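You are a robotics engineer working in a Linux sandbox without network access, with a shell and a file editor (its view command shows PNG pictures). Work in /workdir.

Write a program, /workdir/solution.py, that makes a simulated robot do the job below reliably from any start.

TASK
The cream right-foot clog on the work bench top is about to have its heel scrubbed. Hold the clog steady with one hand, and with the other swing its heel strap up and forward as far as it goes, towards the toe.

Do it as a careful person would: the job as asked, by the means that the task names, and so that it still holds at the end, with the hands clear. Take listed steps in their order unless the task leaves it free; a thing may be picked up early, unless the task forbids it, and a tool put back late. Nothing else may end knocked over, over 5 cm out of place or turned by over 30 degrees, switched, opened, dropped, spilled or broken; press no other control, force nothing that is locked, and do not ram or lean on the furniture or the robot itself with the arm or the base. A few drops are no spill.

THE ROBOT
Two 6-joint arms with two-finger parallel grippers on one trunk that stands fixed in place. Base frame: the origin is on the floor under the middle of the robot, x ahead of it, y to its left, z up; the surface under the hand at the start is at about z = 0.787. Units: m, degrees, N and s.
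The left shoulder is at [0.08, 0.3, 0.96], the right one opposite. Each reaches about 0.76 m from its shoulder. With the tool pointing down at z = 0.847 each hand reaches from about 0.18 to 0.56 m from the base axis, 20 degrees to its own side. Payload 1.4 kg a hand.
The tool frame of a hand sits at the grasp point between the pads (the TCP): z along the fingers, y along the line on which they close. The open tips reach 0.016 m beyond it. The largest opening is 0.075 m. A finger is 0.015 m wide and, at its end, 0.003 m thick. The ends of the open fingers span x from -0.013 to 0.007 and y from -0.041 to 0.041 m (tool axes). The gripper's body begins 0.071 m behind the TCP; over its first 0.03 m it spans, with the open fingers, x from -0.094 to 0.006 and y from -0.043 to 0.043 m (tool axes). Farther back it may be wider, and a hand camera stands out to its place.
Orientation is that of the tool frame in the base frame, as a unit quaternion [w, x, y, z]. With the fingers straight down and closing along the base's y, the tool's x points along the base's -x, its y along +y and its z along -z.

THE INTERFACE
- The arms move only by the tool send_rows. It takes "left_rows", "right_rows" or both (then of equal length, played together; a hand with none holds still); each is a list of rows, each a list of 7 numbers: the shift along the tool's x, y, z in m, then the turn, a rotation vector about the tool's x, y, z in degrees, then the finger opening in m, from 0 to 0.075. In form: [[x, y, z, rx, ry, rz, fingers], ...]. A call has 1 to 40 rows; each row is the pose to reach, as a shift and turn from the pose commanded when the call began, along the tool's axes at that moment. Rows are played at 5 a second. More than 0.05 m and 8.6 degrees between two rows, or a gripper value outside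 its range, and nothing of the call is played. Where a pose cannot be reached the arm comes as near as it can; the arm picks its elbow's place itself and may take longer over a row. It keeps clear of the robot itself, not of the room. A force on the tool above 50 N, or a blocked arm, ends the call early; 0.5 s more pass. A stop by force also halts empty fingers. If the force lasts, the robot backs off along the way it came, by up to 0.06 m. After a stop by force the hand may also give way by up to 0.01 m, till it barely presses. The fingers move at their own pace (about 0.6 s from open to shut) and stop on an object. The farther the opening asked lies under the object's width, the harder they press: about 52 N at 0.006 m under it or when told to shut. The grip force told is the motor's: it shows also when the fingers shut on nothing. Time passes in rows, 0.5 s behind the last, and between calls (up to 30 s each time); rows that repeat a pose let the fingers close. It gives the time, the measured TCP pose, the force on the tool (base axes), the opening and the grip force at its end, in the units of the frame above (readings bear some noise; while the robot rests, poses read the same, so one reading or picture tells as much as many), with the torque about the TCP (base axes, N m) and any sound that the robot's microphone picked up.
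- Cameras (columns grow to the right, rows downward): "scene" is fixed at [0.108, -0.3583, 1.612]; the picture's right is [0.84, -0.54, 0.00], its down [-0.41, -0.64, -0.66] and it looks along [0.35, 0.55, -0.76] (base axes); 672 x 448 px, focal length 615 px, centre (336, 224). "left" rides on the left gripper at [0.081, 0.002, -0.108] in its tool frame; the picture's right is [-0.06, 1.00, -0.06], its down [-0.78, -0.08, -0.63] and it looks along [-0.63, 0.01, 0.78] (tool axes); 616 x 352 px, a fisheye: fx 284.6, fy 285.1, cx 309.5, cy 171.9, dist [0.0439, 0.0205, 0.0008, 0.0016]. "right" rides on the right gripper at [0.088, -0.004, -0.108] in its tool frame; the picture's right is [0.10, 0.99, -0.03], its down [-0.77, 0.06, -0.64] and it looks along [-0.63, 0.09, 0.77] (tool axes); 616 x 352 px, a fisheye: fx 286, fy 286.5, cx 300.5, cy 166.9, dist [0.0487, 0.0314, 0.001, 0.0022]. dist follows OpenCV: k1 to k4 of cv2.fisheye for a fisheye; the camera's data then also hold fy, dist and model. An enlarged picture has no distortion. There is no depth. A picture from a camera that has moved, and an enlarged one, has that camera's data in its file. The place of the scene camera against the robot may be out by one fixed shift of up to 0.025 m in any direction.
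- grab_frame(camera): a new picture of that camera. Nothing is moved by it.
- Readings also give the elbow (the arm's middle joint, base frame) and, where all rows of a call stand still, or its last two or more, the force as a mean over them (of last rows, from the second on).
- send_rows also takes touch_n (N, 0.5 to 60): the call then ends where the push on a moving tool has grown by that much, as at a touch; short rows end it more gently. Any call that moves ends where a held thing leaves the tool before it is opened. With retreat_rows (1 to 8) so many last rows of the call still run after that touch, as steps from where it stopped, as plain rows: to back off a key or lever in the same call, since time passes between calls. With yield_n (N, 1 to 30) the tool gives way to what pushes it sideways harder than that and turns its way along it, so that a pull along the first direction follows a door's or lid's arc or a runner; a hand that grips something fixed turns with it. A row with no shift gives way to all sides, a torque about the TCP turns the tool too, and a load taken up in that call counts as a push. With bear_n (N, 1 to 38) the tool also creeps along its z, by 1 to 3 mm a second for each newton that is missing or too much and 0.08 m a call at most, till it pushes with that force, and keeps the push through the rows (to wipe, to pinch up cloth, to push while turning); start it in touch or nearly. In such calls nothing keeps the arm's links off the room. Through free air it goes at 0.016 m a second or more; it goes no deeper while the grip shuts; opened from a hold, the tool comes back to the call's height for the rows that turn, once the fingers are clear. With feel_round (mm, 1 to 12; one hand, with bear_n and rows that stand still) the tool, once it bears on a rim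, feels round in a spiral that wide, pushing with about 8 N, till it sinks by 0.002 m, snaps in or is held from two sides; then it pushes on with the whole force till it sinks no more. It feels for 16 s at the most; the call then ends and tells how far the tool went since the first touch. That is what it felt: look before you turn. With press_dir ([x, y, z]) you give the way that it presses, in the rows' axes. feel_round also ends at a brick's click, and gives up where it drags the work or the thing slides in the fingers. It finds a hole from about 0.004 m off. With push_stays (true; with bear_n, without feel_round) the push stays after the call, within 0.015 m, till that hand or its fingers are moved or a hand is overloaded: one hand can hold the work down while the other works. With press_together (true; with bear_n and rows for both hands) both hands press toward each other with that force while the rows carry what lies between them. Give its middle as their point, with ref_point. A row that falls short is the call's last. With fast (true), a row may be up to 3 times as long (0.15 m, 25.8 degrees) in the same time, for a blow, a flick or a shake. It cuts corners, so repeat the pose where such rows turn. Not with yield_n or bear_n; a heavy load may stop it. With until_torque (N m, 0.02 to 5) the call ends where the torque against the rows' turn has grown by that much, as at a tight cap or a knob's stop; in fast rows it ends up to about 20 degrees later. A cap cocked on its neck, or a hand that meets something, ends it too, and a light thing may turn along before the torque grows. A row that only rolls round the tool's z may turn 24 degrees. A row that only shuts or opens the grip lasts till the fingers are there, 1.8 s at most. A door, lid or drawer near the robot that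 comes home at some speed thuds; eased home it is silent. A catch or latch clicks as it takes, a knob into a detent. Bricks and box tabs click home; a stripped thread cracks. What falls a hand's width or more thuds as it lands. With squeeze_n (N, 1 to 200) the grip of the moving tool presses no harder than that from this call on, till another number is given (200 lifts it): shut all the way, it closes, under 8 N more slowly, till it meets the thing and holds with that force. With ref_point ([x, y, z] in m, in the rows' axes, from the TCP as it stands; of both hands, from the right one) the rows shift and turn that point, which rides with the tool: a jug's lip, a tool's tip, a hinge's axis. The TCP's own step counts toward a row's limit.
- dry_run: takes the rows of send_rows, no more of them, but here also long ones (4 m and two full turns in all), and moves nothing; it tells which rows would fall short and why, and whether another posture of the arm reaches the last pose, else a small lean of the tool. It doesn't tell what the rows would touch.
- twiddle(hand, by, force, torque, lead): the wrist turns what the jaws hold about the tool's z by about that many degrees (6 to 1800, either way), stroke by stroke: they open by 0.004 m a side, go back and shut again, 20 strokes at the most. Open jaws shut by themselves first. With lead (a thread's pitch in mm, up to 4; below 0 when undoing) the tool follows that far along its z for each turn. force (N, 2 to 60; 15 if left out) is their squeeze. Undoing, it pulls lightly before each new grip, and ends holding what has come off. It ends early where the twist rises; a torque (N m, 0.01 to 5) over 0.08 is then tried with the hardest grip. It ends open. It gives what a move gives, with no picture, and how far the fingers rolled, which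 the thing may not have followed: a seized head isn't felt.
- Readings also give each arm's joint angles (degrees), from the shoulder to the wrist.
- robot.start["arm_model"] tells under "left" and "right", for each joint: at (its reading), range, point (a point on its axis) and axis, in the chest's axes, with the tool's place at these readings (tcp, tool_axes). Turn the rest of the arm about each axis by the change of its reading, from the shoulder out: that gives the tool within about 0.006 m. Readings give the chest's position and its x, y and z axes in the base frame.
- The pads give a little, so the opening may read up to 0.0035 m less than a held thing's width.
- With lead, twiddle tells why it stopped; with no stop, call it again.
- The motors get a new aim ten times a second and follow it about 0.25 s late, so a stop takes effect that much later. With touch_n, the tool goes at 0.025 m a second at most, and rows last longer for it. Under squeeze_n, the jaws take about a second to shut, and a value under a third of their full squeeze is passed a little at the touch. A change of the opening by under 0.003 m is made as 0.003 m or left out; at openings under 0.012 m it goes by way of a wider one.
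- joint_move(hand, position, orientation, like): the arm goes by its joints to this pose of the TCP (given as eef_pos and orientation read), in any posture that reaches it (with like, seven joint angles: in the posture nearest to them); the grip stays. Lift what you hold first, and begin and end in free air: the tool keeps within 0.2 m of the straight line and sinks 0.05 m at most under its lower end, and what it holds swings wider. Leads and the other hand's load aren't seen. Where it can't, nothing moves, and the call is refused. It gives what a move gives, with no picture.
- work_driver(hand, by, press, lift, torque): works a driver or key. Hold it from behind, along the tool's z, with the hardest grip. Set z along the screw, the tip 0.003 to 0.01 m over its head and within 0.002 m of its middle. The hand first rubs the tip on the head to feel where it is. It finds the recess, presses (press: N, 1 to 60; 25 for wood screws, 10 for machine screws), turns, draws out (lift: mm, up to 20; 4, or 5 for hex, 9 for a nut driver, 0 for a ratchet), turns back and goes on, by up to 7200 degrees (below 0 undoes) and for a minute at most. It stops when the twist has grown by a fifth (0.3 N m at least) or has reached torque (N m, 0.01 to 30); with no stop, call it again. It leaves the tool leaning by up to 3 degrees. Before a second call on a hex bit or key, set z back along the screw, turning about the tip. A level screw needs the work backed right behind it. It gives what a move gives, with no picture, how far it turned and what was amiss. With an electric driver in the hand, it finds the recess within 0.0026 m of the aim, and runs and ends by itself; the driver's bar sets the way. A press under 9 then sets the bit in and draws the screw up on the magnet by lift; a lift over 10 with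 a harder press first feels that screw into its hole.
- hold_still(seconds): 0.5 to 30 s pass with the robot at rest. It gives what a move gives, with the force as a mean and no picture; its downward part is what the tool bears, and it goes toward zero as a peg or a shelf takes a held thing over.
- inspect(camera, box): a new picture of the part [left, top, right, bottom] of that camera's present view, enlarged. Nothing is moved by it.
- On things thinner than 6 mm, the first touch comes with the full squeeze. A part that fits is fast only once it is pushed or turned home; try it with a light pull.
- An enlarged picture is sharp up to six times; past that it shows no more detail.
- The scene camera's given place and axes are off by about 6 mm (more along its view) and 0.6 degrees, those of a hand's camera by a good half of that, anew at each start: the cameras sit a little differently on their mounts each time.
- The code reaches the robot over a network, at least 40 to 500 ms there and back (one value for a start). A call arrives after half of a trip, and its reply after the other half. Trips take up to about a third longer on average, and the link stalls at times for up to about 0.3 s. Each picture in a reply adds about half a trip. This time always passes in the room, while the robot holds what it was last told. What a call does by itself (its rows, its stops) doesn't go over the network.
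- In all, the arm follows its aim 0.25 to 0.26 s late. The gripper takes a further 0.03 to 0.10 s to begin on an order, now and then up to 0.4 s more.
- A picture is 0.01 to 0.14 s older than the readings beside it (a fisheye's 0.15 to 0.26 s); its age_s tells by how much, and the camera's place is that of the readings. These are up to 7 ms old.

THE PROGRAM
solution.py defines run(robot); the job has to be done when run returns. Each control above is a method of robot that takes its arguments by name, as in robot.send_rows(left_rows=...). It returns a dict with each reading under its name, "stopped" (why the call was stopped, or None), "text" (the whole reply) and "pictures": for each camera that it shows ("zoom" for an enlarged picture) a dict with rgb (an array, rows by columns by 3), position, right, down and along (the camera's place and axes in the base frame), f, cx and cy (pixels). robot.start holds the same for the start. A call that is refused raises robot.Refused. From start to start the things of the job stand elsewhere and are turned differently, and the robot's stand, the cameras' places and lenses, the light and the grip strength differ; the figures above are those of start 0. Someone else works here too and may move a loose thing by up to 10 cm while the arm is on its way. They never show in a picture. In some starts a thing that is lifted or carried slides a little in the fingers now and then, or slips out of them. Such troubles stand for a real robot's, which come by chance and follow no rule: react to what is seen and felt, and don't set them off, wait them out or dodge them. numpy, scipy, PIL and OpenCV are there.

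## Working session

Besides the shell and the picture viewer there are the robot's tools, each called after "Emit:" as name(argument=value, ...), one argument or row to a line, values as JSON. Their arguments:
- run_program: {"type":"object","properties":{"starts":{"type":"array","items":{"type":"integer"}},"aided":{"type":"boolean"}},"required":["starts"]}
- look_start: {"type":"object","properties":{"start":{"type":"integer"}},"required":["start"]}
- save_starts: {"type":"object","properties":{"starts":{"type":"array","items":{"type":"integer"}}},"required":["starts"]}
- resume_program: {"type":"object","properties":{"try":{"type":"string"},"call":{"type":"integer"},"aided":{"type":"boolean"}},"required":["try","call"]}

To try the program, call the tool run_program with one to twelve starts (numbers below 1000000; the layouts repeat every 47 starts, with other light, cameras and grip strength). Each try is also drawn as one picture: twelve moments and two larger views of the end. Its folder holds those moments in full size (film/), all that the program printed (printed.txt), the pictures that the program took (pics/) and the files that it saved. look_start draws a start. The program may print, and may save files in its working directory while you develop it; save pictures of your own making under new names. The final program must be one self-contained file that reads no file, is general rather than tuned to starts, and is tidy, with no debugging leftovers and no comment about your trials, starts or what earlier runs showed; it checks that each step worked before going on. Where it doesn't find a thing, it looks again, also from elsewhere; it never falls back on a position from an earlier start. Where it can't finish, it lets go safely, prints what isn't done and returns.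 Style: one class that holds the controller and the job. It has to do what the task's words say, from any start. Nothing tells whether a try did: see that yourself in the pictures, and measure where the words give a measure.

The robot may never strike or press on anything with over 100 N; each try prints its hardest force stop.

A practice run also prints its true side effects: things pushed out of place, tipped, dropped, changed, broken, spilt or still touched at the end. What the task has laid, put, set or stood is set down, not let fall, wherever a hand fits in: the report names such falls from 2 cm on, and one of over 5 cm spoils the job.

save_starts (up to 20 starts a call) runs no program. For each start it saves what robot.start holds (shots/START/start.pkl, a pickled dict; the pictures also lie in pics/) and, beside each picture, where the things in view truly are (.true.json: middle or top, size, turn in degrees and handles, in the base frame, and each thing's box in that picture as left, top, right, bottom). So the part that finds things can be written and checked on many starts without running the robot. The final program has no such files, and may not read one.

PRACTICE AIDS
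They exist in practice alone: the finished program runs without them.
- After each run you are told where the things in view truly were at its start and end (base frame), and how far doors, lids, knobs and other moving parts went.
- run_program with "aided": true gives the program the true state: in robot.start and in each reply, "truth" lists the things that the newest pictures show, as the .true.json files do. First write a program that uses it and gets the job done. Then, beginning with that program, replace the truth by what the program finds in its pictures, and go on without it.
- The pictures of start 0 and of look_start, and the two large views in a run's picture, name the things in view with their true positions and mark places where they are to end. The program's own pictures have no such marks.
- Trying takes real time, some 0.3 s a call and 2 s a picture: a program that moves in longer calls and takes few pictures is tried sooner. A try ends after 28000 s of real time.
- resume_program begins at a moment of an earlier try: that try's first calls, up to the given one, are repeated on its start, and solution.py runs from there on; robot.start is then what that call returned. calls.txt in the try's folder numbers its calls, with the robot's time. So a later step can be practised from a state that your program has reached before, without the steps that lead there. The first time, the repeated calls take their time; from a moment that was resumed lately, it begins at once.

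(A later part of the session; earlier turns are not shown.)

```bash
cd /workdir && cat > tab.py <<'E'
import json,pickle,sys,os,numpy as np
ss=sorted(int(s) for s in os.listdir('shots'))
for s in ss:
    th={}
    for c in ['scene','left','right']:
        for t in json.load(open(f'shots/{s}/pics/000_{c}.true.json'))['things']: th.setdefault(t['name'],t)
    d=pickle.load(open(f'shots/{s}/start.pkl','rb'))
    c=th['clog'];h=th['right heel strap']
    y=np.radians(c['yaw']);ax=np.array(h['axis']); y=np.arctan2(-ax[0],ax[1])
    R=np.array([[np.cos(y),np.sin(y),0],[-np.sin(y),np.cos(y),0],[0,0,1]])
    o=np.array(c['centre']);o[2]=c['foot_top_z'][0]
    print(s,c['centre'][:2],c['foot_top_z'][0],c['size'],c['yaw'],'now',h['now'],h['shut_open'],'piv',np.round(R@(h['pivot']-o)/c['size'][0],3),'h',np.round(R@(np.array(h['handles'][0])-h['pivot'])/c['size'][0],3),np.round(d['pictures']['scene']['position'],2),d['pictures']['scene']['f'], 'z0 %.3f'%(d['left_eef_pos'][2]-o[2]))
E
python3 tab.py
```

```text
0 [0.5, 0.026] 0.787 [0.263, 0.104, 0.099] -4.0 now 22.0 [8.0, 135.0] piv [-0.095  0.001  0.209] h [-0.374  0.001  0.148] [ 0.11 -0.36  1.61] 615.4 z0 0.098
1 [0.756, -0.116] 0.734 [0.234, 0.093, 0.088] -71.0 now 22.0 [8.0, 135.0] piv [-0.099  0.003  0.209] h [-0.368 -0.002  0.15 ] [ 0.48 -0.58  1.5 ] 615.4 z0 0.253
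2 [0.5, 0.025] 0.824 [0.263, 0.104, 0.099] 151.0 now 22.0 [8.0, 135.0] piv [-0.094  0.004  0.209] h [-0.373 -0.005  0.148] [0.88 0.4  1.54] 615.4 z0 0.061
3 [0.456, -0.203] 0.627 [0.231, 0.091, 0.087] 100.0 now 22.0 [8.0, 135.0] piv [-0.096  0.004  0.208] h [-0.37  -0.002  0.152] [0.34 0.36 1.22] 615.4 z0 0.253
4 [0.407, -0.185] 0.703 [0.263, 0.104, 0.099] -27.0 now 22.0 [8.0, 135.0] piv [-0.094 -0.     0.209] h [-0.374 -0.002  0.152] [ 0.68 -0.53  1.42] 502.6 z0 0.273
5 [0.44, 0.062] 0.726 [0.26, 0.103, 0.098] -68.0 now 22.0 [8.0, 135.0] piv [-0.095  0.001  0.208] h [-0.371  0.003  0.15 ] [0.81 0.21 1.47] 615.4 z0 0.268
6 [0.607, 0.156] 0.764 [0.257, 0.102, 0.097] -43.0 now 22.0 [8.0, 135.0] piv [-0.096  0.001  0.206] h [-0.372  0.002  0.152] [ 0.69 -0.63  1.4 ] 615.4 z0 0.266
7 [0.616, 0.131] 0.692 [0.257, 0.102, 0.097] 22.0 now 22.0 [8.0, 135.0] piv [-0.1    0.002  0.21 ] h [-0.369  0.     0.148] [1.01 0.2  1.4 ] 535.5 z0 0.312
8 [0.665, 0.152] 0.65 [0.23, 0.091, 0.086] 99.0 now 22.0 [8.0, 135.0] piv [-0.097  0.002  0.209] h [-0.37  -0.002  0.148] [ 0.82 -0.35  1.32] 615.4 z0 0.337
9 [0.495, -0.006] 0.774 [0.259, 0.103, 0.098] 0.0 now 22.0 [8.0, 135.0] piv [-0.097  0.004  0.208] h [-0.371  0.     0.151] [0.84 0.21 1.54] 615.4 z0 0.116
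10 [0.442, -0.086] 0.708 [0.234, 0.093, 0.088] -166.0 now 22.0 [8.0, 135.0] piv [-0.096  0.002  0.209] h [-0.37  -0.001  0.15 ] [ 0.8  -0.1   1.45] 573.9 z0 0.274
11 [0.538, 0.054] 0.669 [0.239, 0.095, 0.09] -173.0 now 22.0 [8.0, 135.0] piv [-0.097  0.     0.205] h [-0.371  0.002  0.151] [0.95 0.05 1.34] 559.5 z0 0.256
12 [0.461, 0.111] 0.759 [0.257, 0.102, 0.097] 138.0 now 22.0 [8.0, 135.0] piv [-0.096  0.002  0.21 ] h [-0.372 -0.001  0.148] [0.95 0.25 1.31] 615.4 z0 0.267
13 [0.613, 0.154] 0.729 [0.236, 0.094, 0.089] 146.0 now 22.0 [8.0, 135.0] piv [-0.098  0.001  0.208] h [-0.37  -0.001  0.148] [0.79 0.53 1.43] 615.4 z0 0.254
14 [0.362, -0.111] 0.798 [0.263, 0.104, 0.099] 137.0 now 22.0 [8.0, 135.0] piv [-0.097  0.003  0.209] h [-0.371 -0.003  0.148] [ 0.82 -0.39  1.45] 566.0 z0 0.094
15 [0.432, 0.257] 0.729 [0.235, 0.093, 0.089] -15.0 now 22.0 [8.0, 135.0] piv [-0.094  0.005  0.209] h [-0.375 -0.     0.149] [ 0.83 -0.31  1.44] 615.4 z0 0.254
16 [0.593, -0.047] 0.722 [0.257, 0.102, 0.097] 139.0 now 22.0 [8.0, 135.0] piv [-0.097 -0.001  0.206] h [-0.37   0.001  0.152] [ 1.02 -0.28  1.37] 542.7 z0 0.267
17 [0.472, -0.096] 0.628 [0.231, 0.092, 0.087] -106.0 now 22.0 [8.0, 135.0] piv [-0.095  0.     0.208] h [-0.373 -0.001  0.147] [ 0.94 -0.21  1.2 ] 579.8 z0 0.357
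18 [0.411, -0.136] 0.721 [0.263, 0.104, 0.099] -120.0 now 22.0 [8.0, 135.0] piv [-0.097  0.001  0.205] h [-0.37   0.001  0.152] [0.45 0.42 1.35] 615.4 z0 0.271
19 [0.671, -0.143] 0.734 [0.242, 0.096, 0.091] -113.0 now 22.0 [8.0, 135.0] piv [-0.094  0.     0.211] h [-0.372 -0.001  0.149] [0.82 0.23 1.54] 615.4 z0 0.259
20 [0.557, 0.084] 0.792 [0.263, 0.104, 0.099] 66.0 now 22.0 [8.0, 135.0] piv [-0.095  0.     0.209] h [-0.374  0.003  0.152] [ 0.9  -0.49  1.39] 615.4 z0 0.093
21 [0.711, 0.011] 0.655 [0.242, 0.096, 0.091] 30.0 now 22.0 [8.0, 135.0] piv [-0.098  0.005  0.207] h [-0.371 -0.001  0.153] [ 0.94 -0.51  1.23] 615.4 z0 0.259
22 [0.553, -0.113] 0.694 [0.259, 0.103, 0.098] 110.0 now 22.0 [8.0, 135.0] piv [-0.098  0.002  0.208] h [-0.369  0.002  0.151] [0.16 0.42 1.3 ] 615.4 z0 0.269
23 [0.451, -0.106] 0.825 [0.262, 0.104, 0.099] 17.0 now 22.0 [8.0, 135.0] piv [-0.099  0.002  0.206] h [-0.371  0.     0.149] [0.4  0.59 1.54] 615.4 z0 0.060
24 [0.415, -0.068] 0.782 [0.263, 0.104, 0.099] 33.0 now 22.0 [8.0, 135.0] piv [-0.094  0.002  0.205] h [-0.373 -0.001  0.152] [-0.17 -0.38  1.45] 615.4 z0 0.102
25 [0.462, -0.017] 0.667 [0.236, 0.093, 0.089] -47.0 now 22.0 [8.0, 135.0] piv [-0.096  0.003  0.208] h [-0.372 -0.001  0.148] [ 0.81 -0.05  1.45] 559.1 z0 0.253
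26 [0.49, -0.225] 0.712 [0.261, 0.104, 0.098] 9.0 now 22.0 [8.0, 135.0] piv [-0.096  0.003  0.211] h [-0.372 -0.002  0.149] [ 0.96 -0.02  1.36] 615.4 z0 0.272
27 [0.653, -0.061] 0.791 [0.257, 0.102, 0.097] -61.0 now 22.0 [8.0, 135.0] piv [-0.092  0.002  0.21 ] h [-0.373 -0.001  0.148] [ 0.31 -0.57  1.51] 524.0 z0 0.095
28 [0.576, -0.155] 0.794 [0.262, 0.104, 0.099] 34.0 now 22.0 [8.0, 135.0] piv [-0.096  0.002  0.206] h [-0.371  0.002  0.153] [0.32 0.58 1.57] 490.2 z0 0.092
29 [0.564, 0.022] 0.645 [0.239, 0.095, 0.09] 90.0 now 22.0 [8.0, 135.0] piv [-0.096 -0.     0.205] h [-0.372 -0.     0.151] [0.81 0.46 1.23] 615.4 z0 0.333
30 [0.574, 0.123] 0.803 [0.26, 0.103, 0.098] -171.0 now 22.0 [8.0, 135.0] piv [-0.097 -0.001  0.208] h [-0.369  0.001  0.15 ] [1.03 0.01 1.61] 615.4 z0 0.081
31 [0.493, 0.037] 0.715 [0.263, 0.104, 0.099] 60.0 now 22.0 [8.0, 135.0] piv [-0.097  0.001  0.209] h [-0.37   0.001  0.148] [0.94 0.06 1.36] 615.4 z0 0.315
32 [0.514, -0.333] 0.756 [0.242, 0.096, 0.091] 24.0 now 22.0 [8.0, 135.0] piv [-0.097  0.006  0.207] h [-0.372 -0.005  0.149] [ 0.94 -0.07  1.66] 615.4 z0 0.257
33 [0.509, -0.135] 0.697 [0.263, 0.104, 0.099] 0.0 now 22.0 [8.0, 135.0] piv [-0.095  0.     0.205] h [-0.373  0.004  0.152] [ 0.73 -0.4   1.49] 538.6 z0 0.271
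34 [0.409, -0.228] 0.739 [0.263, 0.104, 0.099] 110.0 now 22.0 [8.0, 135.0] piv [-0.096  0.002  0.205] h [-0.372  0.001  0.152] [ 0.81 -0.56  1.37] 578.8 z0 0.269
35 [0.608, -0.032] 0.722 [0.259, 0.103, 0.097] -68.0 now 22.0 [8.0, 135.0] piv [-0.095  0.001  0.205] h [-0.371  0.001  0.151] [ 0.92 -0.06  1.52] 576.2 z0 0.268
36 [0.603, 0.154] 0.712 [0.238, 0.094, 0.089] 42.0 now 22.0 [8.0, 135.0] piv [-0.095  0.001  0.21 ] h [-0.375 -0.001  0.147] [ 0.85 -0.12  1.51] 581.6 z0 0.255
37 [0.479, -0.18] 0.638 [0.23, 0.091, 0.087] -81.0 now 22.0 [8.0, 135.0] piv [-0.097  0.002  0.209] h [-0.37   0.002  0.152] [ 0.71 -0.64  1.7 ] 615.4 z0 0.291
38 [0.55, -0.067] 0.66 [0.243, 0.096, 0.091] -150.0 now 22.0 [8.0, 135.0] piv [-0.094  0.002  0.21 ] h [-0.374  0.001  0.148] [0.94 0.25 1.31] 615.4 z0 0.259
39 [0.545, -0.131] 0.7 [0.232, 0.092, 0.087] 166.0 now 22.0 [8.0, 135.0] piv [-0.098  0.001  0.207] h [-0.369 -0.002  0.151] [ 0.93 -0.41  1.29] 566.5 z0 0.252
40 [0.563, 0.044] 0.739 [0.243, 0.096, 0.091] 164.0 now 22.0 [8.0, 135.0] piv [-0.099  0.002  0.206] h [-0.367 -0.001  0.152] [ 0.89 -0.36  1.35] 608.2 z0 0.282
41 [0.401, 0.07] 0.8 [0.263, 0.104, 0.099] -57.0 now 22.0 [8.0, 135.0] piv [-0.096 -0.     0.209] h [-0.371  0.004  0.152] [ 0.63 -0.34  1.64] 615.4 z0 0.087
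42 [0.694, -0.008] 0.72 [0.26, 0.103, 0.098] 37.0 now 22.0 [8.0, 135.0] piv [-0.094  0.003  0.208] h [-0.371 -0.001  0.15 ] [1.02 0.35 1.42] 615.4 z0 0.269
43 [0.535, -0.163] 0.724 [0.241, 0.095, 0.09] 43.0 now 22.0 [8.0, 135.0] piv [-0.097  0.     0.207] h [-0.37   0.001  0.149] [ 0.99 -0.42  1.29] 560.3 z0 0.258
44 [0.394, -0.154] 0.713 [0.241, 0.095, 0.09] -75.0 now 22.0 [8.0, 135.0] piv [-0.098  0.004  0.207] h [-0.369 -0.003  0.149] [0.85 0.13 1.25] 615.4 z0 0.282
45 [0.556, -0.146] 0.685 [0.242, 0.096, 0.091] -109.0 now 22.0 [8.0, 135.0] piv [-0.097  0.002  0.207] h [-0.371  0.001  0.153] [ 0.69 -0.49  1.44] 565.8 z0 0.259
46 [0.43, -0.062] 0.797 [0.263, 0.104, 0.099] -138.0 now 22.0 [8.0, 135.0] piv [-0.094  0.003  0.209] h [-0.374  0.     0.148] [ 0.59 -0.47  1.57] 615.4 z0 0.088
47 [0.5, 0.026] 0.787 [0.263, 0.104, 0.099] -4.0 now 22.0 [8.0, 135.0] piv [-0.095  0.001  0.209] h [-0.374  0.001  0.148] [ 0.86 -0.45  1.37] 615.4 z0 0.098
48 [0.756, -0.116] 0.734 [0.234, 0.093, 0.088] -71.0 now 22.0 [8.0, 135.0] piv [-0.099  0.003  0.209] h [-0.368 -0.002  0.15 ] [0.21 0.34 1.53] 572.1 z0 0.277
49 [0.5, 0.025] 0.824 [0.263, 0.104, 0.099] 151.0 now 22.0 [8.0, 135.0] piv [-0.094  0.004  0.209] h [-0.373 -0.005  0.148] [ 0.79 -0.59  1.42] 613.5 z0 0.062
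50 [0.456, -0.203] 0.627 [0.231, 0.091, 0.087] 100.0 now 22.0 [8.0, 135.0] piv [-0.096  0.004  0.208] h [-0.37  -0.002  0.152] [ 0.82 -0.5   1.27] 596.4 z0 0.253
51 [0.407, -0.185] 0.703 [0.263, 0.104, 0.099] -27.0 now 22.0 [8.0, 135.0] piv [-0.094 -0.     0.209] h [-0.374 -0.002  0.152] [0.77 0.17 1.39] 615.4 z0 0.273
52 [0.44, 0.062] 0.726 [0.26, 0.103, 0.098] -68.0 now 22.0 [8.0, 135.0] piv [-0.095  0.001  0.208] h [-0.371  0.003  0.15 ] [0.87 0.08 1.41] 615.4 z0 0.269
53 [0.607, 0.156] 0.764 [0.257, 0.102, 0.097] -43.0 now 22.0 [8.0, 135.0] piv [-0.096  0.001  0.206] h [-0.372  0.002  0.152] [0.95 0.18 1.61] 599.6 z0 0.266
54 [0.616, 0.131] 0.692 [0.257, 0.102, 0.097] 22.0 now 22.0 [8.0, 135.0] piv [-0.1    0.002  0.21 ] h [-0.369  0.     0.148] [ 0.94 -0.04  1.46] 516.1 z0 0.267
55 [0.665, 0.152] 0.65 [0.23, 0.091, 0.086] 99.0 now 22.0 [8.0, 135.0] piv [-0.097  0.002  0.209] h [-0.37  -0.002  0.148] [0.76 0.46 1.42] 615.4 z0 0.332
56 [0.495, -0.006] 0.774 [0.259, 0.103, 0.098] 0.0 now 22.0 [8.0, 135.0] piv [-0.097  0.004  0.208] h [-0.371  0.     0.151] [0.24 0.42 1.6 ] 566.0 z0 0.117
57 [0.442, -0.086] 0.708 [0.234, 0.093, 0.088] -166.0 now 22.0 [8.0, 135.0] piv [-0.096  0.002  0.209] h [-0.37  -0.001  0.15 ] [0.86 0.16 1.37] 615.4 z0 0.254
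58 [0.538, 0.054] 0.669 [0.239, 0.095, 0.09] -173.0 now 22.0 [8.0, 135.0] piv [-0.097  0.     0.205] h [-0.371  0.002  0.151] [ 0.99 -0.13  1.24] 580.9 z0 0.255
59 [0.461, 0.111] 0.759 [0.257, 0.102, 0.097] 138.0 now 22.0 [8.0, 135.0] piv [-0.096  0.002  0.21 ] h [-0.372 -0.001  0.148] [-0.02 -0.57  1.82] 615.4 z0 0.267
```

```bash
cd /workdir && cat > solution.py <<'E'
import numpy as np, pickle
def run(robot):
    s=robot.start
    print(s.keys()); print(s['truth'])
    print([a for a in dir(robot) if not a.startswith('_')])
    r=robot.grab_frame(camera='scene')
    print(r['text']); print(r['truth'])
    t=[t for t in r['truth'] if t['name']=='clog'][0]
    p=s['pictures']['scene']
    d=np.array(t['centre'])-p['position']
    z=d@p['along']; u=p['cx']+p['f']*(d@p['right'])/z; v=p['cy']+p['f']*(d@p['down'])/z
    h=0.15*p['f']/z
    box=[int(max(0,u-h)),int(max(0,v-h)),int(min(672,u+h)),int(min(448,v+h))]
    r=robot.inspect(camera='scene',box=box)
    print(box,r['text'],{k:(v if k!='rgb' else v.shape) for k,v in r['pictures']['zoom'].items()})
    pickle.dump(r,open('zoom.pkl','wb'))
E
```

```text
(no output)
```

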